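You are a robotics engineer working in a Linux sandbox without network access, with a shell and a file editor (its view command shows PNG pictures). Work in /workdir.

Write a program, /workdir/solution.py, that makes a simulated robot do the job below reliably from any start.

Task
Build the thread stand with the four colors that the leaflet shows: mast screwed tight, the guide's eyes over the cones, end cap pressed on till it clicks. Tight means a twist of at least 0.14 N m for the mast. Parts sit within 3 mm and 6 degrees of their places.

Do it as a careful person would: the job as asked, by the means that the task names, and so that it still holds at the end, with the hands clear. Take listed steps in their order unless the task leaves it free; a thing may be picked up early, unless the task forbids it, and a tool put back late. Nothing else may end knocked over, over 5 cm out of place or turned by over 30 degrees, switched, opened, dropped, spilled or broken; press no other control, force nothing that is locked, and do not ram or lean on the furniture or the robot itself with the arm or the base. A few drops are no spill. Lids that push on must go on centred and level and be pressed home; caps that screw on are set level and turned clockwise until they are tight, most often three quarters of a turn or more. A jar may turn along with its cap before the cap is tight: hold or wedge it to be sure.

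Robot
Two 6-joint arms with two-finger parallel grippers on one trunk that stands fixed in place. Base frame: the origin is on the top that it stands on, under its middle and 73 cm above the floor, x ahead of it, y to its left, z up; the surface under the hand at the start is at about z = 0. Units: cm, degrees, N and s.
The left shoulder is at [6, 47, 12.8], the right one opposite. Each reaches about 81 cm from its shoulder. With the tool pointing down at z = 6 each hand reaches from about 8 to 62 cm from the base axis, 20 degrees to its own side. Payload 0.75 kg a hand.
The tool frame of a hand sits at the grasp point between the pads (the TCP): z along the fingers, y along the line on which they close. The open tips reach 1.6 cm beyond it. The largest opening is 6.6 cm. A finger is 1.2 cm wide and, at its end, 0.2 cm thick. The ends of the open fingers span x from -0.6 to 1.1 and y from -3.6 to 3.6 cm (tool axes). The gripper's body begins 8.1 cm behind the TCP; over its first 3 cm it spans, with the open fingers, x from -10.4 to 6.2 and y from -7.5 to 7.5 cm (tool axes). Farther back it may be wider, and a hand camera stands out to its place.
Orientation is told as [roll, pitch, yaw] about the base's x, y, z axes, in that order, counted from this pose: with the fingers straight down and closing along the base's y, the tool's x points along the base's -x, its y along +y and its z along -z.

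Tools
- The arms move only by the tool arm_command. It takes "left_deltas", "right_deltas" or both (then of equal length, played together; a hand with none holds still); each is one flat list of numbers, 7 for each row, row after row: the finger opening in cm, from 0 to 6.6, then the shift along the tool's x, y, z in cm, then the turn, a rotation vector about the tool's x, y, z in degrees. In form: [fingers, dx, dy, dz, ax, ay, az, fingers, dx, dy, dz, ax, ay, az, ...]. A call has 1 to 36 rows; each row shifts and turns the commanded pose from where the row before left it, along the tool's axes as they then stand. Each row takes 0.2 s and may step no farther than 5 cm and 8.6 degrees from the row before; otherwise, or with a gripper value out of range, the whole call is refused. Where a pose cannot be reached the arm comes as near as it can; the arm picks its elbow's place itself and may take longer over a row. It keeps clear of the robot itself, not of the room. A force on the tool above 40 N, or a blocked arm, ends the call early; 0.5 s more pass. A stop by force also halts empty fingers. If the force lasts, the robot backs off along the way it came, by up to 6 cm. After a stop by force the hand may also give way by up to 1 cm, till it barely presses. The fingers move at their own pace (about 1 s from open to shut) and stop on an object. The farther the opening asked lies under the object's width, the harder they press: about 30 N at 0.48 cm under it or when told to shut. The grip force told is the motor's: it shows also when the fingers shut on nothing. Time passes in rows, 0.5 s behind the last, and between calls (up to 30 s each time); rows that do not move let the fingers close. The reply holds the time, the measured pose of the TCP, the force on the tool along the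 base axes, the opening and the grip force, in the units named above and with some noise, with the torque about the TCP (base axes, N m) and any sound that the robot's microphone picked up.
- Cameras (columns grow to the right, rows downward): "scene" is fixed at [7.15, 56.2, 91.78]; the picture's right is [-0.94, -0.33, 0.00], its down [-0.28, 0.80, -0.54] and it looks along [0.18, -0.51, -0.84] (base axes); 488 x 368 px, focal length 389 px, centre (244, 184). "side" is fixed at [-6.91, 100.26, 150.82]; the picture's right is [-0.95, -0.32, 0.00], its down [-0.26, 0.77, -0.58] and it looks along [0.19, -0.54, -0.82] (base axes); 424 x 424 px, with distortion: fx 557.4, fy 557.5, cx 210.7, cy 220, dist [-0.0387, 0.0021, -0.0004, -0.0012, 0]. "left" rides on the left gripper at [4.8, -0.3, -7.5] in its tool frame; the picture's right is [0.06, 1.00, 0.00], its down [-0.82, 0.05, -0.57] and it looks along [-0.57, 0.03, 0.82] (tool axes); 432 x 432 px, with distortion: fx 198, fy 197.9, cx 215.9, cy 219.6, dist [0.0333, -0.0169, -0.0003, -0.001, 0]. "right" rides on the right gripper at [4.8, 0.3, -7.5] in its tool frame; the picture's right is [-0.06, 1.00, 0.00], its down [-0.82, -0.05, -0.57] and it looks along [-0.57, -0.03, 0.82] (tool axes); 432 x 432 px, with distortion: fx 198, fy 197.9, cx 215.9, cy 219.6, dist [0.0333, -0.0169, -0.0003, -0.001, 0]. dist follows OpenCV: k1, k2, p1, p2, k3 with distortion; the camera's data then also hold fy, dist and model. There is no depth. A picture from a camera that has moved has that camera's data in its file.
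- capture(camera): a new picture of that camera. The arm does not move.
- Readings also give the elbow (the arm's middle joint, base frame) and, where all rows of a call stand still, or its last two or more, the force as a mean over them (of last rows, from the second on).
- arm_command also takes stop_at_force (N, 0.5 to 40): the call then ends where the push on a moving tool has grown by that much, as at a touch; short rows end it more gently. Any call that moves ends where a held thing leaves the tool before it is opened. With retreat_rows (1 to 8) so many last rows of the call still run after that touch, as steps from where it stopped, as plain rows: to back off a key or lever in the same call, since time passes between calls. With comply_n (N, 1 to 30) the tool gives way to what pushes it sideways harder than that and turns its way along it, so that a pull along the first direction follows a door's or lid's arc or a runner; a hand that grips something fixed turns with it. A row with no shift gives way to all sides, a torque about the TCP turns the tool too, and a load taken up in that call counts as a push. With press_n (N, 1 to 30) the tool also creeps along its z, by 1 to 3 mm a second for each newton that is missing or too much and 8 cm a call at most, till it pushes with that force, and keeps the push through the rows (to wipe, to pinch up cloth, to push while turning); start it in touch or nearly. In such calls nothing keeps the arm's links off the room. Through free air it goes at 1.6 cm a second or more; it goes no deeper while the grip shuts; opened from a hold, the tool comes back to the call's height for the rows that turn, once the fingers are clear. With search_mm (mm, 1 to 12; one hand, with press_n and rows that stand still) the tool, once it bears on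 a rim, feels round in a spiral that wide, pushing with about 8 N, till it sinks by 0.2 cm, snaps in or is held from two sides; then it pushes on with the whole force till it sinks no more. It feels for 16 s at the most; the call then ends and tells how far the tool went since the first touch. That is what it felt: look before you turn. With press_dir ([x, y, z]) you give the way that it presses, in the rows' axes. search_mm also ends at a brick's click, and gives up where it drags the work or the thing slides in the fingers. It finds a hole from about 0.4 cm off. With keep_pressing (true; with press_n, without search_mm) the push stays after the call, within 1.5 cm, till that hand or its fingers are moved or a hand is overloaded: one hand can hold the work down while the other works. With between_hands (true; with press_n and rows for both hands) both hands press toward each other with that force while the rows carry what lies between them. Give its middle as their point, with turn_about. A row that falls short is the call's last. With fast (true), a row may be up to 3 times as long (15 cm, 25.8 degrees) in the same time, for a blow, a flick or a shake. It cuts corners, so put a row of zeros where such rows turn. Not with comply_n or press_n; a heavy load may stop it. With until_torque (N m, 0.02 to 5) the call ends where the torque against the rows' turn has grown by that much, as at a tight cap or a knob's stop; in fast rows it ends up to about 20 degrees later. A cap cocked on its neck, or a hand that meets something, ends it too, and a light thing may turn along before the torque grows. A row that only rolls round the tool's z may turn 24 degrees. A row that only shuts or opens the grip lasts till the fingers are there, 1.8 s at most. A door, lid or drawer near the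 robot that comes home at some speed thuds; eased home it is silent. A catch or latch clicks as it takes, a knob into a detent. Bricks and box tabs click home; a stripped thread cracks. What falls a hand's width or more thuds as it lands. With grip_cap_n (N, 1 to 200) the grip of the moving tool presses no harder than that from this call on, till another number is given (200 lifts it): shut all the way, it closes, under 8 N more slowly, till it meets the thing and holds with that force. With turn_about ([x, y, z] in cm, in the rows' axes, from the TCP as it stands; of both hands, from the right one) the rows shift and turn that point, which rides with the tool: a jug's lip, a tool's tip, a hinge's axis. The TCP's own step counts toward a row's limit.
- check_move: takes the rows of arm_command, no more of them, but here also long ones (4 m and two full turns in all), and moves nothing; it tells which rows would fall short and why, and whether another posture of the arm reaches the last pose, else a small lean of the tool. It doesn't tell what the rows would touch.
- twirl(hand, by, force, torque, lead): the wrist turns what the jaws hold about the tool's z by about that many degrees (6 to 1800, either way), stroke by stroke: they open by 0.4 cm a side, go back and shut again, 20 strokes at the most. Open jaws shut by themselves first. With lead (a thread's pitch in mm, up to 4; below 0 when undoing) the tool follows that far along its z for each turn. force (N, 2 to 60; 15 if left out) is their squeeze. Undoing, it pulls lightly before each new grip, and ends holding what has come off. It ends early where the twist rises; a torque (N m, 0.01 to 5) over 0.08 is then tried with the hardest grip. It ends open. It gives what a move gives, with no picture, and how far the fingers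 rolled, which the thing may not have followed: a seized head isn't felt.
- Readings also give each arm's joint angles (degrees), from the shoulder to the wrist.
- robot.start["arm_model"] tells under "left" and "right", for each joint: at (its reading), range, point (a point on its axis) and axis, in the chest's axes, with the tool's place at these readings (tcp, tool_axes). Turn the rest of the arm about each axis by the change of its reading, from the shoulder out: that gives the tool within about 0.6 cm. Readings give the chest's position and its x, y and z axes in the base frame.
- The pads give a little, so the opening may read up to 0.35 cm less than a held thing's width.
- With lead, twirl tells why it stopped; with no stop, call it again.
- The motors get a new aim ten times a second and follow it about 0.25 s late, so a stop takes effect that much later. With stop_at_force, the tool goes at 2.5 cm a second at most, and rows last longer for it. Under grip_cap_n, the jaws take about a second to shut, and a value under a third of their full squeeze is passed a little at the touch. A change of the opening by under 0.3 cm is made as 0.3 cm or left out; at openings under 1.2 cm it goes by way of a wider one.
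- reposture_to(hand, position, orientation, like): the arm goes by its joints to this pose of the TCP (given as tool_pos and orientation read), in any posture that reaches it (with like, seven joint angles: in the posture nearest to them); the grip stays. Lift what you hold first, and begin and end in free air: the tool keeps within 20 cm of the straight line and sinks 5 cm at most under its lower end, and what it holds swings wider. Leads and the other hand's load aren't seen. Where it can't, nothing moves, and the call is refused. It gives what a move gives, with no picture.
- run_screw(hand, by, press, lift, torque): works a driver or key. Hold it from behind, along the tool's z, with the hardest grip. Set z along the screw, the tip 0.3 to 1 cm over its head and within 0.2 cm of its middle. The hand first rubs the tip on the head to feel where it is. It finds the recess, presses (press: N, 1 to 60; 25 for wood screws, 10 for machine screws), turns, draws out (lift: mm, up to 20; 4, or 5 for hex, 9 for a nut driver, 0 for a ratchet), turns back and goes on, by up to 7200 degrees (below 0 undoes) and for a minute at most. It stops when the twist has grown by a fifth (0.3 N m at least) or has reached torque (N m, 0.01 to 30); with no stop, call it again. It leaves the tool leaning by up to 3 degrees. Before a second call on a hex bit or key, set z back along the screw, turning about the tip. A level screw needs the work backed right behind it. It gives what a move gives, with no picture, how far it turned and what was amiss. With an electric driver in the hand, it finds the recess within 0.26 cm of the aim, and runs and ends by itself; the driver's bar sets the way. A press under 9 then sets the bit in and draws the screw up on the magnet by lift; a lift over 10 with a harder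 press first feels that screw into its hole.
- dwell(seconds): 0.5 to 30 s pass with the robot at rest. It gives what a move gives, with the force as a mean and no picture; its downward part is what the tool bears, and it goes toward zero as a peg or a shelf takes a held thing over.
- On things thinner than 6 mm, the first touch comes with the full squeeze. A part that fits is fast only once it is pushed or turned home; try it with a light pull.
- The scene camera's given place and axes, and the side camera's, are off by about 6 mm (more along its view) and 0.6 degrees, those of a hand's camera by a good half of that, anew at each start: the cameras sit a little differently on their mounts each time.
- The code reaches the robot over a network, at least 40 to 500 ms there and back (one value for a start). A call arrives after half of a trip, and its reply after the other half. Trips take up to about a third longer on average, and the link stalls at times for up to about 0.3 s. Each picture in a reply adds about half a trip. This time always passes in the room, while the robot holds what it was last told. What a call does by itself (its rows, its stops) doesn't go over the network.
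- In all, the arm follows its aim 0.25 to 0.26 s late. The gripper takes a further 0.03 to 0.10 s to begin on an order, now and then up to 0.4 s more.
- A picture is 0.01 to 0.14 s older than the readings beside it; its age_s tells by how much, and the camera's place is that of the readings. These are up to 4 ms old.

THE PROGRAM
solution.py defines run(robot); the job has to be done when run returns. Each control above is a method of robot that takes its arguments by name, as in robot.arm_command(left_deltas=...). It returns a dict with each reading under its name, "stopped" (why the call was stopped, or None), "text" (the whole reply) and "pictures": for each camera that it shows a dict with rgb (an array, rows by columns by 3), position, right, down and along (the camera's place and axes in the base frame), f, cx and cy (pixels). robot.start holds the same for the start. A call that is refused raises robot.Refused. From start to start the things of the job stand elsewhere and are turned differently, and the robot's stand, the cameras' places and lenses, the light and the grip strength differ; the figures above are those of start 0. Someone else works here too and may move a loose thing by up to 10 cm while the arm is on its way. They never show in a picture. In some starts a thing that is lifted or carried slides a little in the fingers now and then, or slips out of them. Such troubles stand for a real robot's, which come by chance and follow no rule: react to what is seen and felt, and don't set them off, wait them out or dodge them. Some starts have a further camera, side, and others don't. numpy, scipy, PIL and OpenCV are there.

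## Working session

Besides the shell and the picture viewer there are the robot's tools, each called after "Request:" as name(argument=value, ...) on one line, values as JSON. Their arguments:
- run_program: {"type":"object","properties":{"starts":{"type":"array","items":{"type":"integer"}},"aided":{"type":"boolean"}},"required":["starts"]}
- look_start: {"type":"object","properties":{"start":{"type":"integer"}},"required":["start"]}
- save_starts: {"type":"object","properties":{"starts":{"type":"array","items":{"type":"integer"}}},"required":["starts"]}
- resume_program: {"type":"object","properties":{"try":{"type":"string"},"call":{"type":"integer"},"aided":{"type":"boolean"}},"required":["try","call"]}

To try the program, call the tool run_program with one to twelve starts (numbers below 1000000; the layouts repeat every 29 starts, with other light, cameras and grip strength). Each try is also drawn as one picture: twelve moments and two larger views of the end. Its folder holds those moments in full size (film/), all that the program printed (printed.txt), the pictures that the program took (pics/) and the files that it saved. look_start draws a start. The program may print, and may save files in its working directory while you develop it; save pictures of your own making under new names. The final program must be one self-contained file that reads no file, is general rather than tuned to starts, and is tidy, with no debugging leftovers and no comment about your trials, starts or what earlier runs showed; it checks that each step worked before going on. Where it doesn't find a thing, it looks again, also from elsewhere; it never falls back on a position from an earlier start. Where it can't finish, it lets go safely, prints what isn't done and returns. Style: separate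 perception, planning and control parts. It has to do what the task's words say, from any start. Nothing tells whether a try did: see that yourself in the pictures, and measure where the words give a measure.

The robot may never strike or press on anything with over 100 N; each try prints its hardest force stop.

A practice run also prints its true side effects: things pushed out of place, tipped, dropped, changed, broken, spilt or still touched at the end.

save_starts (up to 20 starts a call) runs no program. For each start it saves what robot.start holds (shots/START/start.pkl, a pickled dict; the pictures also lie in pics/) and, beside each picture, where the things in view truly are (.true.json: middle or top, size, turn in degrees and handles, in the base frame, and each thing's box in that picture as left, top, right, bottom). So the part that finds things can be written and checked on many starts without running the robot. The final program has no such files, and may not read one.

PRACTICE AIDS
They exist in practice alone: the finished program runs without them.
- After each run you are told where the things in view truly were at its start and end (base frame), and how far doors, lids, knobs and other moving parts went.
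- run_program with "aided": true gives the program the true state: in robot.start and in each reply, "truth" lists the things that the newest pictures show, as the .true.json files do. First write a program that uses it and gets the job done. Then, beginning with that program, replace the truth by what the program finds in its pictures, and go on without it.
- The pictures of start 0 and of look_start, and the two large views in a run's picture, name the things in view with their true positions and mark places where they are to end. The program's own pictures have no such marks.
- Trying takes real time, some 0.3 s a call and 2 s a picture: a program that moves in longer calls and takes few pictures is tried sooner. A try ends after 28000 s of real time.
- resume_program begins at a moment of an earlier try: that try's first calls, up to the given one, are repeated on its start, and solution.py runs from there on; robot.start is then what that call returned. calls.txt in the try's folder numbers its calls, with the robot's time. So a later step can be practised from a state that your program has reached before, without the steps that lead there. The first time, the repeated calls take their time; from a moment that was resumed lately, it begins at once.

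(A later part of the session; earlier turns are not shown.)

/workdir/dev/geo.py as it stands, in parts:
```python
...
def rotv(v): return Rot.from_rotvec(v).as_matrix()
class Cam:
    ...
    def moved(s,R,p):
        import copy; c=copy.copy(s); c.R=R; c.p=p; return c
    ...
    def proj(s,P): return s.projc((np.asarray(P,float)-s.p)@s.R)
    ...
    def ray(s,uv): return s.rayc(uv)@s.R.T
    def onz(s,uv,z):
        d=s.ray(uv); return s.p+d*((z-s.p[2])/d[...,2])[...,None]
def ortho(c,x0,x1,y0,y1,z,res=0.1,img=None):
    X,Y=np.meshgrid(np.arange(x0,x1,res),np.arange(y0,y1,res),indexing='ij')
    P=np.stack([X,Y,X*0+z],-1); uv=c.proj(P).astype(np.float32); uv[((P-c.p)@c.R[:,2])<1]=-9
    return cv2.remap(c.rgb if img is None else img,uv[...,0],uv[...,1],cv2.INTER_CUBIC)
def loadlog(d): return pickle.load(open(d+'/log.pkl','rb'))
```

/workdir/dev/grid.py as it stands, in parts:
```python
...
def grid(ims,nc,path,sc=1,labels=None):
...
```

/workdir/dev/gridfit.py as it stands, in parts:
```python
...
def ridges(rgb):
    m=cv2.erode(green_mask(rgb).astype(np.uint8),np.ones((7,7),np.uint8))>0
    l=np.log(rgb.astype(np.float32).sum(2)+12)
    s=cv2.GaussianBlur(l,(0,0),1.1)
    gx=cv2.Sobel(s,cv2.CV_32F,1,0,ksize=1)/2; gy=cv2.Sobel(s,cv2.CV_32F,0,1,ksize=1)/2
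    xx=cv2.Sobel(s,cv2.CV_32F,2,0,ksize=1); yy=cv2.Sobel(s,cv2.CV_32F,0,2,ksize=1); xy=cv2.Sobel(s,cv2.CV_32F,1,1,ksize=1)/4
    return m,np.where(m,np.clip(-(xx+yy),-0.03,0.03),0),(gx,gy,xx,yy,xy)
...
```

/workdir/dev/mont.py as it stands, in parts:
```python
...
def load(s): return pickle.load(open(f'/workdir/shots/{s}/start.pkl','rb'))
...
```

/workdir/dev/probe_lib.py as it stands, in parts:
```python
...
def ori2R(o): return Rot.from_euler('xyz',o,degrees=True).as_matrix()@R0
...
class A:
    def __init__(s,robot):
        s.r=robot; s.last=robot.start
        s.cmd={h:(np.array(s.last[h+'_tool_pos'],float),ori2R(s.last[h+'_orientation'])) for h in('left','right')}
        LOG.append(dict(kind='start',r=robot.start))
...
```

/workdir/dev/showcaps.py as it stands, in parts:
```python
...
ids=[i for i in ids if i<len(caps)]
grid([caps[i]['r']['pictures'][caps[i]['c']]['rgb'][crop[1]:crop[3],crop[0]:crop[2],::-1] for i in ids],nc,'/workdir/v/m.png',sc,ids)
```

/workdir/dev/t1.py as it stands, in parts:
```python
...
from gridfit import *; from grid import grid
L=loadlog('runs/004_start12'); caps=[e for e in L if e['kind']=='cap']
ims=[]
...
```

View /workdir/v/m.png

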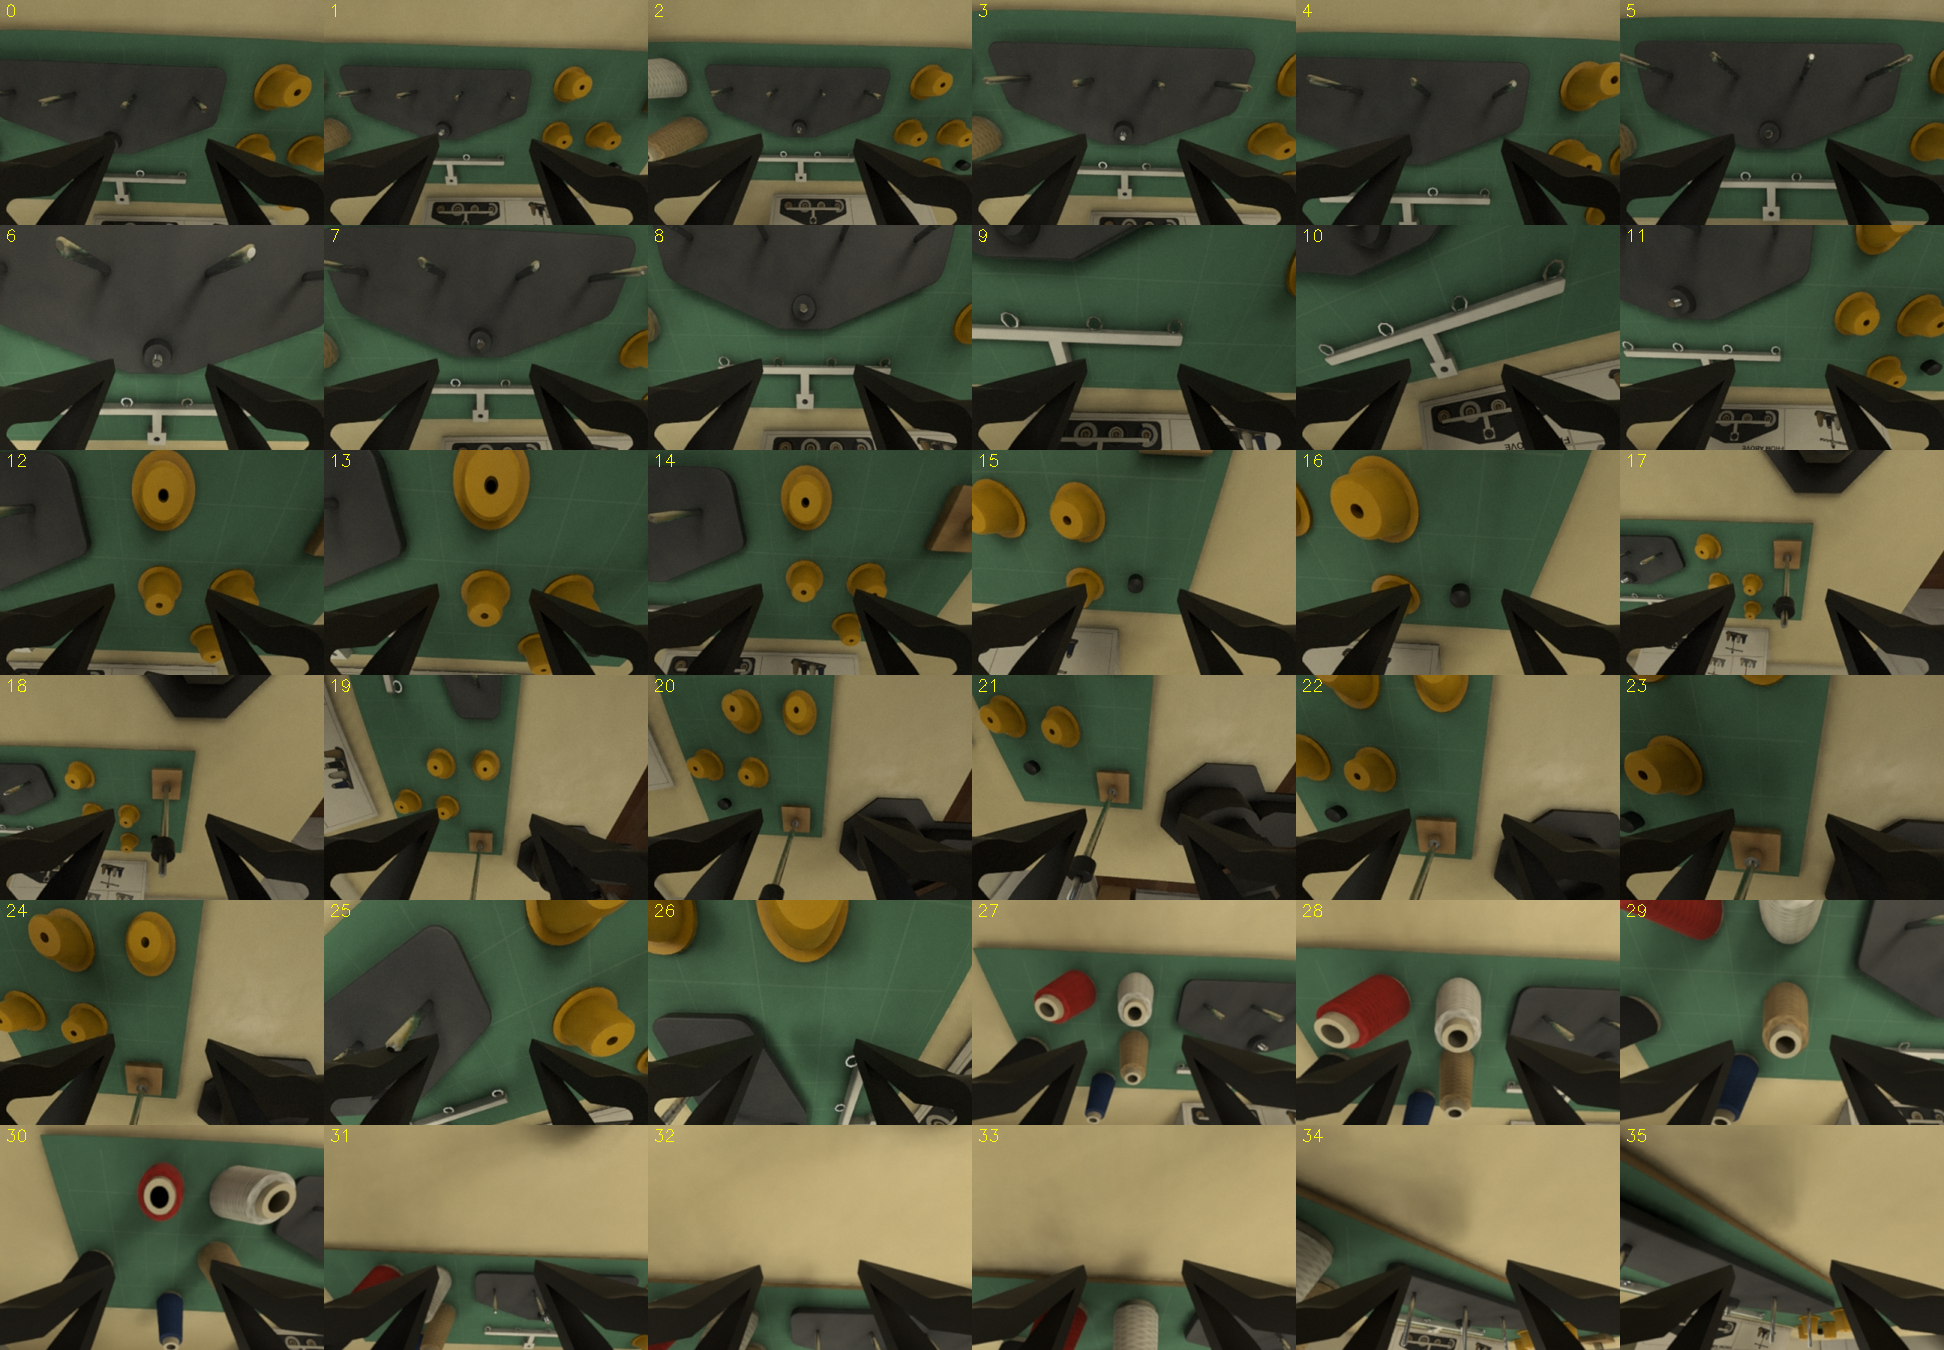

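```bash
cd /workdir; cat > dev/board.py <<'E'
from geo import *
from scipy.optimize import least_squares
from scipy.ndimage import map_coordinates
def samp(img,uv):
    return cv2.remap(img,uv[...,0].astype(np.float32),uv[...,1].astype(np.float32),cv2.INTER_LINEAR,borderMode=cv2.BORDER_REPLICATE)
def masks(rgb):
    s=cv2.GaussianBlur(rgb.astype(np.float32),(0,0),0.8)+2
    r,g,b=s[...,0],s[...,1],s[...,2]
    green=(g>1.15*r)&(g>1.05*b)&(g>18)
    green=cv2.morphologyEx(green.astype(np.uint8),cv2.MORPH_OPEN,np.ones((3,3),np.uint8))>0
    gm=np.median(g[green]) if green.any() else 60
    table=(r>0.9*g)&(r<1.35*g)&(b<0.82*g)&(b>0.45*g)&(g>1.1*gm)
    return green,table
def edge_points(c):
    green,table=masks(c.rgb)
    gf=cv2.GaussianBlur(green.astype(np.float32),(0,0),2)
    gx=cv2.Sobel(gf,cv2.CV_32F,1,0);gy=cv2.Sobel(gf,cv2.CV_32F,0,1)
    b=green&~(cv2.erode(green.astype(np.uint8),np.ones((3,3),np.uint8),borderValue=1)>0)
    v,u=np.nonzero(b); n=-np.stack([gx[b],gy[b]],1); n/=np.linalg.norm(n,axis=1)[:,None]+1e-9
    uv=np.stack([u,v],1).astype(float)
    if len(uv)==0: return uv,n
    ok=(samp(table.astype(np.float32),uv[:,None]+n[:,None]*np.array([4,6,8,11])[None,:,None]).mean(1)>0.7)&(samp(green.astype(np.float32),uv[:,None]-n[:,None]*np.array([2,4])[None,:,None]).mean(1)>0.7)
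    uv,n=uv[ok],n[ok]
    if len(uv)==0: return uv,n
    t=np.arange(-3,3.01,0.5); f=c.rgb.astype(np.float32); ch=cv2.GaussianBlur(f[...,0],(0,0),0.7)
    pr=samp(ch,uv[:,None]+n[:,None]*t[None,:,None]); d=pr[:,2:]-pr[:,:-2]
    k=np.clip(d.argmax(1),1,d.shape[1]-2); i=np.arange(len(k)); a,b0,c0=d[i,k-1],d[i,k],d[i,k+1]
    off=t[1:-1][k]+0.5*np.clip(0.5*(a-c0)/np.minimum(a-2*b0+c0,-1e-6),-1,1)
    return uv+n*off[:,None],n
def pert(c,x):
    return c.moved(rotv(np.radians(x[:3]))@c.R,c.p+x[3:6])
def planar_res(c,uv,axis,val,z=0.9):
    P=c.onz(uv,z); gx=c.onz(uv+[1,0],z)-P; gy=c.onz(uv+[0,1],z)-P; i=np.arange(len(uv))
    return (P[i,axis]-val)/np.hypot(gx[i,axis],gy[i,axis])
def assoc_edges(c,uv,n,B):
    P=c.onz(uv,0.9); N=c.onz(uv+n,0.9)-P; ax=(np.abs(N[:,1])>np.abs(N[:,0])).astype(int); i=np.arange(len(uv))
    val=np.array(B)[ax]+np.sign(N[i,ax])*np.array([13.5,45])[ax]
    ok=(np.abs(P[i,ax]-val)<6)&(c.ray(uv)[:,2]<-0.25)
    return ok,ax,val
def grid_points(c,B,xs,ys,reach):
    """ridge offsets of 2.5 cm long pieces of the grid lines"""
    green,_=masks(c.rgb); m=cv2.erode(green.astype(np.uint8),np.ones((3,3),np.uint8)).astype(np.float32)
    f=c.rgb.astype(np.float32)+4; l=np.log(f.sum(2))
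    segs=[]
    for x in xs:
        for y in np.arange(-43.75,44,2.5): segs.append((0,B[0]+x,B[1]+y))
    for y in ys:
        for x in np.arange(-11.25,12,2.5): segs.append((1,B[0]+x,B[1]+y))
    S=np.array(segs); ax=S[:,0].astype(int); C=np.c_[S[:,1:],np.full(len(S),0.9)]; D=np.eye(3)[1-ax]
    vis=((C-c.p)@c.R[:,2]>3); uv=c.proj(C); vis&=(uv>5).all(1)&(uv<c.rgb.shape[0]-5).all(1)&(np.linalg.norm(C-c.p,axis=1)<42)
    ax,C,D,uv=ax[vis],C[vis],D[vis],uv[vis]
    if not len(C): return uv,ax,ax*0.,ax*0.
    line=c.proj(C[:,None]+D[:,None]*np.linspace(-1.2,1.2,21)[None,:,None]); t=line[:,-1]-line[:,0]; t/=np.linalg.norm(t,axis=1)[:,None]; n=np.stack([-t[:,1],t[:,0]],1)
    o=np.arange(-reach-3,reach+3.01,0.5)
    pts=line[:,None]+n[:,None,None]*o[None,:,None,None]; sh=pts.shape
    ins=(pts>0).all(-1)&(pts<c.rgb.shape[0]-1).all(-1)
    v=samp(l,pts.reshape(sh[0],-1,2)).reshape(sh[:3]).mean(2); g=(samp(m,pts.reshape(sh[0],-1,2)).reshape(sh[:3])*ins).min(2)
    from scipy.ndimage import gaussian_filter1d as gf, minimum_filter1d as mf
    v=gf(v,1.0,axis=1)
    r=np.minimum(v[:,5:-5]-v[:,:-10],v[:,5:-5]-v[:,10:]); lap=v[:,5:-5]-(v[:,2:-8]+v[:,8:-2])/2
    good=mf(g,11,axis=1)[:,5:-5]>0.5
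    sc=np.where(good,np.minimum(lap*1.5,r*2),0); k=np.clip(sc.argmax(1),1,sc.shape[1]-2); i=np.arange(len(k))
    a,b,c0=lap[i,k-1],lap[i,k],lap[i,k+1]
    off=o[5:-5][k]+0.5*np.clip(0.5*(a-c0)/np.minimum(a-2*b+c0,-1e-9),-1,1)
    ok=(sc[i,k]>0.012)&(np.abs(off)<reach)
    return (uv+n*off[:,None])[ok],ax[ok],C[i,ax][ok],sc[i,k][ok]
E
cat > dev/t2.py <<'E'
import sys; sys.path.insert(0,'dev')
from board import *; from gridfit import ridges; from grid import grid
B=(34.5,2.0)
out=[]
for run in ['runs/004_start12','runs/004_start18']:
  L=loadlog(run); caps=[e for e in L if e['kind']=='cap']
  for h in ['left','right']:
    V=[]
    for e in caps:
        if e['c']!=h: continue
        c=Cam(e['r']['pictures'][h]); uv,n=edge_points(c)
        if len(uv)<20: continue
        ok,ax,val=assoc_edges(c,uv,n,B); V.append((c,uv[ok][::4],ax[ok][::4],val[ok][::4]))
    def cam(c,x): return c.moved(rotv(np.radians(x[6:9]))@c.R@rotv(np.radians(x[:3])),c.p+c.R@x[3:6]+x[9:12])
    def res(x): return np.concatenate([planar_res(cam(c,x),uv,ax,val) for c,uv,ax,val in V]+[x*0.3])
    r=least_squares(res,np.zeros(12),loss='soft_l1',f_scale=2)
    print(run,h,np.round(r.x,2),np.percentile(np.abs(res(r.x*0)),[50,90]).round(2),np.percentile(np.abs(r.fun),[50,90]).round(2))
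    acc=0;cnt=0
    for c,*_ in V:
        m,lap,_=ridges(c.rgb); c2=cam(c,r.x)
        acc=acc+ortho(c2,20,49,-44,48,0.9,0.1,lap.astype(np.float32)); cnt=cnt+ortho(c2,20,49,-44,48,0.9,0.1,m.astype(np.float32))
    out.append(cv2.cvtColor(np.clip(128+acc/(cnt+1)*15000,0,255).astype(np.uint8),cv2.COLOR_GRAY2BGR))
grid(out,2,'v/m.png')
E
python3 dev/t2.py
```

```text
runs/004_start12 left [-0.5   0.71 -0.97 -0.19 -0.13  0.19 -0.66  1.02  0.33  0.18  0.07  0.31] [2.61 5.65] [0.34 0.94]
runs/004_start12 right [-0.07  1.13 -2.71 -0.17 -0.49 -0.4   0.02 -1.81  1.09 -0.22 -0.21  0.56] [ 6.84 16.81] [0.41 1.16]
runs/004_start18 left [-0.59 -0.96  2.04  0.25 -0.55 -0.7  -0.7   3.35 -0.01  0.81  0.46  0.94] [ 6.87 21.22] [0.46 1.47]
runs/004_start18 right [-0.13  1.92 -3.76 -0.18 -0.32 -0.05 -0.65 -0.76  0.84  0.18 -0.07  0.39] [ 7.22 16.66] [0.41 1.14]
```

View /workdir/v/m.png

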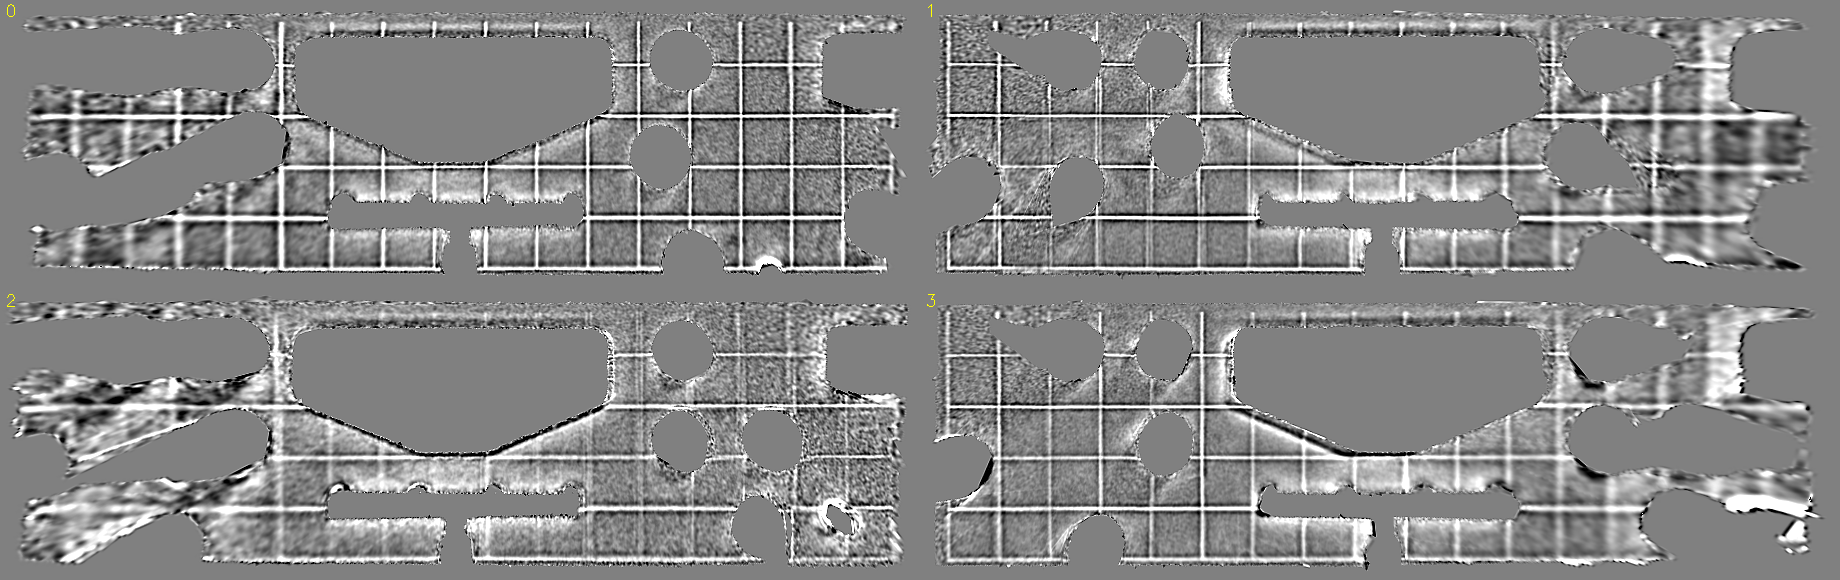

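```bash
cd /workdir; cat > dev/kin.py <<'E'
from geo import *
J=[0,1,3,4,5,6]
def rod(a,t):
    K=np.array([[0,-a[2],a[1]],[a[2],0,-a[0]],[-a[1],a[0],0]]); return np.eye(3)+np.sin(t)*K+(1-np.cos(t))*K@K
class Kin:
    def __init__(s,start,h):
        m=start['arm_model'][h]; s.at=np.array(m['at'])[J]; s.pt=np.array(m['point'])[J]+start['chest position']; s.ax=np.array(m['axis'])[J]; s.ax/=np.linalg.norm(s.ax,axis=1)[:,None]
        s.tcp=np.array(m['tcp'])+start['chest position']; s.R=np.array(m['tool_axes']).T; s.rng=np.array(m['range'])[J]
    def fk(s,q):
        R=np.eye(3);t=np.zeros(3);A=[];P=[]
        for a,p,d in zip(s.ax,s.pt,np.radians(q-s.at)):
            A.append(R@a);P.append(R@p+t); r=rod(a,d); t=t+R@(p-r@p); R=R@r
        return R@s.tcp+t,R@s.R,np.array(A),np.array(P)
E
cat > dev/t3.py <<'E'
import sys; sys.path.insert(0,'dev')
from board import *; from kin import *
np.set_printoptions(suppress=True,linewidth=200,precision=2)
B=(34.5,2.0); xs=-8.0+5.12*np.arange(-1,5); ys=-18.0+5.12*np.arange(-5,13)
ALL={}
for run in ['runs/004_start12','runs/004_start18']:
  L=loadlog(run); caps=[e for e in L if e['kind']=='cap']
  for h in ['left','right']:
    K=Kin(L[0]['r'],h); V=[]
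    for e in caps:
        if e['c']!=h: continue
        c=Cam(e['r']['pictures'][h]); uv,n=edge_points(c)
        if len(uv)<20: continue
        ok,ax,val=assoc_edges(c,uv,n,B); V.append((c,uv[ok][::4],ax[ok][::4],val[ok][::4],e))
    def cam(c,x): return c.moved(rotv(np.radians(x[6:9]))@c.R@rotv(np.radians(x[:3])),c.p+c.R@x[3:6]+x[9:12])
    def res(x): return np.concatenate([planar_res(cam(c,x),uv,ax,val) for c,uv,ax,val,e in V]+[x*0.3])
    x=least_squares(res,np.zeros(12),loss='soft_l1',f_scale=2).x
    out=[]
    for c,uv,ax,val,e in V:
        c1=cam(c,x); y=np.zeros(6)
        for reach in (5,3,2):
            g=grid_points(pert(c1,y),B,xs,ys,reach)
            f=lambda y: np.concatenate([planar_res(pert(c1,y),uv,ax,val)*0.5,planar_res(pert(c1,y),g[0],g[1],g[2]),y*0.3])
            r=least_squares(f,y,loss='cauchy',f_scale=reach*0.15); y=r.x
        cov=np.linalg.inv(r.jac.T@r.jac)*0.25**2
        gr=planar_res(pert(c1,y),g[0],g[1],g[2]); c2=pert(c1,y)
        q=np.array(e['state'][h+'_joint angles'])[J]
        out.append(dict(c=c,c2=c2,cov=cov,q=q,st=e['state'],g=g,edge=(uv,ax,val),y=y,n=len(gr),gr=np.median(np.abs(gr)) if len(gr) else 9))
    ALL[run,h]=(K,out)
    print(run,h,'n',np.median([o['n'] for o in out]),'res',np.median([o['gr'] for o in out]).round(2),'sd',np.median([np.sqrt(np.diag(o['cov'])) for o in out],0),'spread',np.std([o['y'] for o in out],0))
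    print('  fk err',np.abs([K.fk(o['q'])[0]-o['st'][h+'_tool_pos'] for o in out]).max(0))
pickle.dump(ALL,open('dev/poses.pkl','wb'))
E
time python3 dev/t3.py
cat > dev/t4.py <<'E'
import sys; sys.path.insert(0,'dev')
from board import *; from kin import *
np.set_printoptions(suppress=True,linewidth=200,precision=2)
ALL=pickle.load(open('dev/poses.pkl','rb'))
def basis(K,o,h,model):
    p,R,A,P=K.fk(o['q']); c=o['c']; cols=[]; pr=[]
    tw=lambda a,pt: np.r_[a,np.radians(1)*np.cross(a,c.p-pt)]
    for a,pt in zip(A,P): cols.append(tw(a,pt)); pr.append(2.5)
    for k in range(3): cols.append(np.r_[c.R[:,k],0,0,0]); pr.append(0.5)
    for k in range(3): cols.append(np.r_[0,0,0,c.R[:,k]]); pr.append(0.3)
    for k in range(3): cols.append(np.r_[0,0,0,np.eye(3)[k]]); pr.append(0.1)
    if 'g' in model:
        for j in (1,2,3,4):
            pts=[(P[1]+P[2])/2,(P[2]+P[4])/2,p-R[:,2]*11-R[:,0]*1.0]; ms=[0.8,0.7,0.8]
            tau=sum(m*np.cross(pt-P[j],[0,0,-1])@A[j] for i,(m,pt) in enumerate(zip(ms,pts)) if i>=min(j-1,2))/10
            cols.append(tw(A[j],P[j])*tau); pr.append(1)
    if 'f' in model:
        F=np.array(o['st'][h+'_contact_force']);T=np.array(o['st'][h+'_torque'])
        for j in range(6):
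            tau=np.cross((p-P[j])/100,F)@A[j]+T@A[j]; cols.append(tw(A[j],P[j])*np.tanh(tau/[1,1,1,.2,.2,.1][j])); pr.append(0.5)
    if 'q' in model:
        for j in range(6): cols.append(tw(A[j],P[j])*np.radians(o['q'][j]-K.at[j])); pr.append(1)
    return np.array(cols).T,np.array(pr)
for (run,h),(K,out) in ALL.items():
  out=[o for o in out if o['n']>25]
  for model in ['','g','gf','gq']:
    As=[];bs=[];Ws=[]
    for o in out:
        Bm,pr=basis(K,o,h,model); d=np.r_[np.degrees(Rot.from_matrix(o['c2'].R@o['c'].R.T).as_rotvec()),o['c2'].p-o['c'].p]
        W=np.linalg.cholesky(np.linalg.inv(o['cov']+np.diag([.05,.05,.05,.02,.02,.02])**2)).T
        As.append(Bm);bs.append(d);Ws.append(W)
    A=np.vstack([W@a for W,a in zip(Ws,As)]+[np.diag(1/pr)]); b=np.concatenate([W@a for W,a in zip(Ws,bs)]+[pr*0])
    x=np.linalg.lstsq(A,b,rcond=None)[0]; r=np.array([d-a@x for a,d in zip(As,bs)])
    print(run[-7:],h,model,len(out),'rms',np.sqrt((r**2).mean(0)),'chi',np.sqrt(np.mean((A@x-b)**2)).round(2)); print('     ',x[:6],x[6:15],x[15:])
E
python3 dev/t4.py
```

```text
runs/004_start12 left n 38.0 res 0.17 sd [0.07 0.12 0.04 0.07 0.04 0.04] spread [0.16 0.17 0.13 0.12 0.08 0.08]
  fk err [0.05 0.06 0.08]
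runs/004_start12 right n 37.0 res 0.22 sd [0.06 0.13 0.03 0.07 0.04 0.04] spread [0.23 0.36 0.25 0.21 0.16 0.11]
  fk err [0.05 0.05 0.08]
runs/004_start18 left n 39.5 res 0.2 sd [0.07 0.12 0.04 0.07 0.04 0.04] spread [0.48 0.24 0.34 0.19 0.18 0.1 ]
  fk err [0.05 0.07 0.06]
runs/004_start18 right n 40.5 res 0.2 sd [0.06 0.12 0.03 0.06 0.03 0.03] spread [0.2  0.36 0.22 0.18 0.16 0.11]
  fk err [0.06 0.06 0.07]
start12 left  44 rms [0.11 0.25 0.07 0.13 0.06 0.08] chi 1.49
      [-0.3   0.16 -0.1   1.24  0.07  1.11] [-0.37  0.05 -0.19  0.01  0.04  0.21  0.16  0.12  0.34] []
start12 left g 44 rms [0.08 0.23 0.08 0.12 0.06 0.07] chi 1.41
      [-0.36  0.68 -1.14  1.22  0.27  1.09] [-0.31 -0.03 -0.2   0.03  0.17  0.05  0.05  0.17  0.16] [-0.04  0.18 -0.45 -0.69]
start12 left gf 44 rms [0.08 0.23 0.07 0.12 0.06 0.07] chi 1.34
      [-0.35  0.64 -1.23  1.22  0.27  1.13] [-0.29 -0.04 -0.18  0.03  0.17  0.04  0.07  0.18  0.15] [-0.03  0.2  -0.63 -0.71 -0.04 -0.   -0.01  0.   -0.02  0.12]
start12 left gq 44 rms [0.07 0.22 0.06 0.12 0.04 0.07] chi 1.14
      [-0.29  0.66 -1.01  1.18  0.57  1.16] [-0.28 -0.06 -0.17  0.03  0.15  0.06  0.08  0.25  0.06] [-0.01  0.02 -0.21 -0.04  0.02  0.28  0.47  0.14  0.43 -0.11]
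start12 right  42 rms [0.16 0.36 0.07 0.2  0.11 0.11] chi 1.8
      [ 0.6   0.17  0.08 -1.53 -1.01 -3.24] [-0.12 -0.06 -0.2  -0.1  -0.27 -0.71 -0.19 -0.17  0.49] []
start12 right g 42 rms [0.16 0.36 0.07 0.2  0.11 0.11] chi 1.76
      [ 0.59  0.38 -0.92 -1.53 -0.97 -3.26] [-0.08 -0.06 -0.2  -0.1  -0.18 -0.82 -0.23 -0.21  0.37] [-0.02  0.25 -0.26 -0.66]
start12 right gf 42 rms [0.16 0.36 0.07 0.19 0.11 0.11] chi 1.71
      [ 0.58  0.31 -0.81 -1.52 -0.93 -3.27] [-0.07 -0.07 -0.19 -0.09 -0.19 -0.81 -0.22 -0.2   0.35] [-0.01  0.22 -0.3  -0.59 -0.01 -0.06  0.03  0.03 -0.04  0.02]
start12 right gq 42 rms [0.16 0.35 0.09 0.19 0.1  0.1 ] chi 1.65
      [ 0.58 -1.35  0.6  -1.52 -0.79 -3.22] [-0.12 -0.04 -0.23 -0.09 -0.16 -0.88 -0.18 -0.18  0.23] [ 0.26 -0.22  0.14 -0.06  0.17 -1.16  0.32  0.4   0.27  0.  ]
start18 left  43 rms [0.11 0.33 0.09 0.19 0.07 0.09] chi 2.0
      [-0.65 -0.22  0.02  2.84  1.22 -2.86] [-0.21  0.17  0.07  0.18  0.1  -0.75  0.63  0.32  0.25] []
start18 left g 43 rms [0.09 0.3  0.1  0.17 0.07 0.08] chi 1.87
      [-0.75  0.63 -0.79  2.82  1.45 -2.9 ] [-0.21  0.07  0.05  0.21  0.23 -0.96  0.47  0.4   0.07] [-0.06  0.07 -0.33 -0.71]
start18 left gf 43 rms [0.09 0.28 0.1  0.16 0.07 0.08] chi 1.79
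      [-0.74  0.55 -0.72  2.83  1.45 -2.92] [-0.2   0.08  0.03  0.21  0.25 -0.97  0.5   0.39  0.05] [-0.05  0.06 -0.42 -0.68  0.02 -0.08  0.02  0.04 -0.04  0.01]
start18 left gq 43 rms [0.08 0.29 0.08 0.16 0.05 0.07] chi 1.66
      [-0.69  0.64 -0.66  2.77  1.76 -2.86] [-0.18  0.02  0.08  0.21  0.21 -0.93  0.49  0.45 -0.02] [-0.05 -0.09 -0.13  0.01  0.04  0.31  0.44  0.04  0.44 -0.16]
start18 right  45 rms [0.19 0.3  0.08 0.16 0.12 0.09] chi 1.92
      [ 0.46  0.08  0.5  -1.24 -0.41 -4.32] [-0.07  0.01 -0.26 -0.01 -0.15 -0.2   0.18 -0.15  0.53] []
start18 right g 45 rms [0.19 0.3  0.08 0.16 0.12 0.09] chi 1.88
      [ 0.45  0.35 -0.23 -1.25 -0.39 -4.35] [-0.03  0.01 -0.24 -0.01 -0.08 -0.3   0.13 -0.19  0.44] [-0.02  0.17 -0.32 -0.55]
start18 right gf 45 rms [0.19 0.3  0.08 0.16 0.12 0.09] chi 1.84
      [ 0.45  0.32 -0.24 -1.25 -0.34 -4.36] [-0.03  0.   -0.23 -0.01 -0.08 -0.3   0.14 -0.19  0.42] [-0.02  0.17 -0.23 -0.51  0.01 -0.05  0.03 -0.02 -0.04 -0.04]
start18 right gq 45 rms [0.19 0.29 0.09 0.15 0.11 0.09] chi 1.75
      [ 0.44 -1.36  1.23 -1.23 -0.16 -4.36] [-0.06  0.02 -0.25 -0.   -0.07 -0.34  0.17 -0.18  0.32] [ 0.27 -0.31 -0.22  0.27  0.18 -1.2   0.37  0.11  0.41 -0.01]
real	0m45.346s
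user	0m47.950s
sys	0m0.806s
```

```bash
cd /workdir; cat > dev/t5.py <<'E'
import sys; sys.path.insert(0,'dev')
from board import *; from kin import *
np.set_printoptions(suppress=True,linewidth=200,precision=2)
ALL=pickle.load(open('dev/poses.pkl','rb'))
def basis(K,o,h):
    p,R,A,P=K.fk(o['q']); c=o['c']; cols=[]
    tw=lambda a,pt: np.r_[a,np.radians(1)*np.cross(a,c.p-pt)]
    for a,pt in zip(A,P): cols.append(tw(a,pt))
    for k in range(3): cols.append(np.r_[R[:,k],0,0,0])
    for k in range(3): cols.append(np.r_[0,0,0,R[:,k]])
    for j in (1,2,3,4):
        pts=[(P[1]+P[2])/2,(P[2]+P[4])/2,p-R[:,2]*11-R[:,0]*1.0]; ms=[0.8,0.7,0.8]
        tau=sum(m*np.cross(pt-P[j],[0,0,-1])@A[j] for i,(m,pt) in enumerate(zip(ms,pts)) if i>=min(j-1,2))/10
        cols.append(tw(A[j],P[j])*tau)
    F=np.array(o['st'][h+'_contact_force']);T=np.array(o['st'][h+'_torque'])
    for j in range(6):
        tau=np.cross((p-P[j])/100,F)@A[j]+T@A[j]; cols.append(tw(A[j],P[j])*np.tanh(tau/[1,1,1,.2,.2,.1][j]))
    return np.array(cols).T,(p,R,A,P)
def cam(K,o,x,xi):
    p,R,A,P=o['fk']; d=np.zeros(6); d=x[:6].copy()
    c=o['c']
    # exact chain for joint offsets
    dq=x[:6]+o['S']@x[12:22]
    Rt=np.eye(3);t=np.zeros(3)
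    for a,pt,dd in zip(A,P,np.radians(dq)):
        r=rod(a,dd); t=t+Rt@(pt-r@pt); Rt=Rt@r
    c2=c.moved(Rt@rotv(np.radians(R@x[6:9]))@c.R,Rt@(c.p+R@x[9:12])+t)
    c2.fx=c.fx*(1+xi[0]/100); c2.fy=c.fy*(1+xi[0]/100); c2.cx=c.cx+xi[1]; c2.cy=c.cy+xi[2]; c2.dist=c.dist+[xi[3]/100,0,0,0,0]
    return c2
for run in ['runs/004_start12','runs/004_start18']:
    D={}
    for h in ['left','right']:
        K,out=ALL[run,h]; out=[o for o in out if o['n']>25]
        for o in out:
            Bm,o['fk']=basis(K,o,h); S=np.zeros((6,10)); A=o['fk'][2]
            for i,j in enumerate((1,2,3,4)): S[j,i]=Bm[:3,12+i]@A[j]
            for j in range(6): S[j,4+j]=Bm[:3,16+j]@A[j]
            o['S']=S
        D[h]=(K,out)
    for name,pi,pf,pg in [('plain',1e-3,1e-3,1e-3),('sag',1e-3,1e-3,1),('sag+intr',2,1e-3,1),('all',2,.3,1)]:
        pr1=np.r_[[3]*6,[.5]*3,[.4]*3,[pg]*4,[pf]*6,pi,pi,pi,pi]; pr=np.r_[pr1,pr1,.1,.1,.1,.1,.5,.5,1,1,.3,.3]
        def res(z,split=False):
            w=z[52:]; G=[];E=[]
            for k,h in enumerate(D):
                K,out=D[h]; x=z[26*k:26*k+26]
                for o in out:
                    c=cam(K,o,x,x[22:26]); c=c.moved(rotv([0,0,np.radians(w[3])])@c.R,c.p+w[:3])
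                    uv,ax,val,_=o['g']; ce=np.array([34.5,2])[ax]
                    G.append(planar_res(c,uv,ax,ce+(val-ce)*(1+w[6:8][ax]/100)+w[4:6][ax]))
                    uv,ax,val=o['edge']; ce=np.array([34.5,2])[ax]
                    E.append(planar_res(c,uv,ax,val+np.sign(val-ce)*w[8:10][ax]))
            G=np.concatenate(G);E=np.concatenate(E)
            if split: return G,E
            return np.r_[G,E*0.3,0.25*z/pr]
        z=np.zeros(62)
        for it in range(6):
            r=res(z); 
            if it in (0,2): Jm=np.stack([(res(z+np.eye(62)[i]*pr[i]*.01)-r)/(pr[i]*.01) for i in range(62)],1)
            w=1/(1+(r/max(.4,8/3**it))**2); w[-62:]=1
            z-=np.linalg.solve(Jm.T@(Jm*w[:,None]),Jm.T@(r*w))
        G,E=res(z,True)
        print(run[-7:],name,'grid',np.percentile(np.abs(G),[50,80]),'edge',np.percentile(np.abs(E),[50,80]))
        for k in (0,26): print('   ',z[k:k+6],z[k+6:k+12],z[k+12:k+16],z[k+16:k+22],z[k+22:k+26])
        print('   ',z[52:])
E
time python3 dev/t5.py
```

```text
start12 plain grid [0.13 0.31] edge [0.16 0.33]
    [-0.51  0.15 -0.51  1.04  0.3   1.17] [-0.01 -0.39 -0.08 -0.13 -0.02  0.14] [-0.  0. -0.  0.] [-0. -0. -0.  0. -0.  0.] [ 0. -0. -0. -0.]
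    [ 0.75 -0.19  0.03 -1.69 -0.73 -2.84] [ 0.31 -0.19 -0.61  0.66  0.03 -0.57] [ 0. -0.  0. -0.] [ 0. -0. -0.  0. -0. -0.] [ 0. -0. -0. -0.]
    [-0.15  0.08 -0.04 -0.21 -0.07  0.09 -0.77 -0.63 -0.02 -0.06]
start12 sag grid [0.13 0.29] edge [0.16 0.32]
    [-0.49  0.42 -1.15  1.03  0.49  1.02] [ 0.03 -0.38 -0.21 -0.12 -0.    0.04] [-0.03  0.1  -0.31 -0.23] [-0. -0. -0.  0. -0.  0.] [ 0. -0. -0. -0.]
    [ 0.72 -0.2  -0.19 -1.71 -0.79 -2.92] [ 0.28 -0.12 -0.49  0.65  0.02 -0.78] [ 0.01  0.08 -0.34 -0.58] [ 0. -0. -0.  0. -0. -0.] [ 0. -0. -0. -0.]
    [-0.17  0.1  -0.18 -0.16 -0.06  0.1  -0.78 -0.63 -0.02 -0.06]
start12 sag+intr grid [0.12 0.28] edge [0.15 0.3 ]
    [-0.48  0.49 -1.14  1.02  0.47  1.03] [ 0.09 -0.29 -0.17 -0.12 -0.04  0.14] [-0.03  0.1  -0.23 -0.13] [-0. -0. -0.  0. -0.  0.] [-0.   -0.53 -0.52 -0.08]
    [ 0.71 -0.27  0.03 -1.68 -0.84 -2.95] [ 0.32 -0.07 -0.46  0.66  0.   -0.67] [ 0.02  0.03 -0.25 -0.36] [ 0. -0. -0.  0. -0. -0.] [ 0.03 -0.41 -0.38 -0.08]
    [-0.17  0.1  -0.1  -0.15 -0.06  0.1  -0.77 -0.64 -0.02 -0.06]
start12 all grid [0.12 0.28] edge [0.15 0.29]
    [-0.48  0.52 -0.99  1.02  0.44  0.97] [ 0.09 -0.28 -0.24 -0.12 -0.04  0.16] [-0.03  0.06 -0.25 -0.06] [-0.01 -0.02  0.01  0.01 -0.    0.02] [-0.01 -0.52 -0.58 -0.07]
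    [ 0.7  -0.3   0.14 -1.68 -0.87 -3.08] [ 0.32 -0.06 -0.34  0.66  0.01 -0.64] [ 0.02  0.01 -0.28 -0.29] [-0.   -0.03  0.02  0.02 -0.02  0.  ] [ 0.02 -0.42 -0.43 -0.09]
    [-0.16  0.11 -0.06 -0.16 -0.06  0.1  -0.76 -0.62 -0.01 -0.05]
start18 plain grid [0.17 0.35] edge [0.19 0.37]
    [-0.95 -0.14 -0.47  2.54  1.58 -3.  ] [-0.32 -0.28 -0.22  0.44  0.09 -0.63] [-0.  0. -0.  0.] [-0. -0. -0. -0.  0. -0.] [ 0. -0. -0. -0.]
    [ 0.57 -0.29  0.24 -1.37  0.11 -3.86] [ 0.26 -0.13 -0.9   0.26  0.05 -0.2 ] [ 0. -0.  0. -0.] [-0.  0.  0.  0. -0. -0.] [ 0. -0. -0. -0.]
    [ 0.22  0.15 -0.13 -0.33 -0.07  0.08 -0.79 -0.78 -0.04 -0.08]
start18 sag grid [0.17 0.34] edge [0.17 0.34]
    [-0.91  0.11 -0.54  2.55  1.81 -2.98] [-0.29 -0.26 -0.19  0.46  0.11 -0.83] [-0.02 -0.07 -0.43 -0.27] [-0. -0. -0.  0. -0.  0.] [ 0. -0. -0. -0.]
    [ 0.57 -0.59  0.14 -1.38  0.04 -3.97] [ 0.25 -0.02 -0.73  0.23  0.06 -0.48] [ 0.03  0.08 -0.5  -0.72] [ 0.  0. -0.  0. -0. -0.] [ 0. -0. -0. -0.]
    [ 0.23  0.17 -0.4  -0.27 -0.07  0.09 -0.8  -0.77 -0.04 -0.09]
start18 sag+intr grid [0.16 0.33] edge [0.17 0.34]
    [-0.9   0.19 -0.81  2.53  1.87 -2.99] [-0.22 -0.28 -0.16  0.5   0.07 -0.84] [-0.03 -0.01 -0.37 -0.29] [-0. -0. -0. -0.  0.  0.] [ 0.24 -0.58 -0.03 -0.04]
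    [ 0.56 -0.62  0.25 -1.37  0.01 -4.  ] [ 0.28  0.02 -0.68  0.23  0.04 -0.43] [ 0.04  0.06 -0.5  -0.66] [ 0.  0. -0.  0. -0. -0.] [-0.02 -0.36 -0.25 -0.06]
    [ 0.24  0.17 -0.38 -0.26 -0.07  0.08 -0.81 -0.77 -0.04 -0.08]
start18 all grid [0.15 0.33] edge [0.17 0.32]
    [-0.93  0.21 -0.55  2.56  1.85 -2.8 ] [-0.23 -0.27  0.02  0.51  0.09 -0.82] [-0.03 -0.09 -0.36 -0.16] [-0.05 -0.03  0.01  0.   -0.    0.01] [ 0.26 -0.55 -0.08 -0.04]
    [ 0.57 -0.62  0.23 -1.38  0.01 -3.95] [ 0.27  0.02 -0.75  0.23  0.03 -0.39] [ 0.04  0.06 -0.56 -0.58] [-0.04 -0.    0.01  0.03 -0.01 -0.02] [-0.01 -0.35 -0.27 -0.07]
    [ 0.24  0.18 -0.34 -0.3  -0.07  0.09 -0.81 -0.76 -0.04 -0.09]
real	1m32.097s
user	1m36.060s
sys	0m0.392s
```

```bash
cd /workdir; cat >> dev/kin.py <<'E'
    def ik(s,p,R,q):
        q=q.copy()
        for _ in range(30):
            p0,R0_,A,P=s.fk(q); e=np.r_[p-p0,20*Rot.from_matrix(R@R0_.T).as_rotvec()]
            if np.abs(e).max()<1e-4: break
            Jm=np.vstack([np.cross(A,p0-P).T,20*A.T]); q+=np.degrees(np.linalg.solve(Jm.T@Jm+1e-3*np.eye(6),Jm.T@e))
        return q
E
cat > dev/t6.py <<'E'
import sys; sys.path.insert(0,'dev')
from kin import *
np.set_printoptions(suppress=True,linewidth=200,precision=2)
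W=300;H=200; rows=[]
for run in ['runs/004_start12','runs/004_start18']:
  L=loadlog(run)
  for h in ['left','right']:
    K=Kin(L[0]['r'],h); prev=None; D=[]
    for e in L:
        if e['kind']!='go' or e['h']!=h: continue
        r=e['r']; q=np.array(r[h+'_joint angles'])[J]; qm=K.ik(np.array(r[h+'_tool_pos']),ori2R(r[h+'_orientation']),q); qc=K.ik(e['p'],e['R'],q)
        if prev is not None:
            f=0.9; pm=prev[0]+(e['p']-prev[0])*f; Rm=prev[1]@rotv(f*Rot.from_matrix(prev[1].T@e['R']).as_rotvec())
            D.append((qc-K.ik(pm,Rm,qc),qc-qm,qm-prev[2],qm))
        prev=(e['p'],e['R'],qm)
    D=np.array(D); row=[]
    for j in range(6):
        im=np.full((H,W,3),255,np.uint8); cv2.line(im,(0,H//2),(W,H//2),(200,200,200)); cv2.line(im,(W//2,0),(W//2,H),(200,200,200))
        for k in (-1,-.5,.5,1): cv2.line(im,(0,int(H//2-k*60)),(W,int(H//2-k*60)),(235,235,235))
        for d in D: cv2.circle(im,(int(W/2+np.arcsinh(d[0,j]*10)*30),int(H/2-d[1,j]*60)),2,(0,0,200),-1)
        cv2.rectangle(im,(0,0),(W-1,H-1),0); row.append(im)
    rows.append(np.hstack(row))
cv2.imwrite('v/m.png',np.vstack(rows))
E
python3 dev/t6.py
```

```text
(no output)
```

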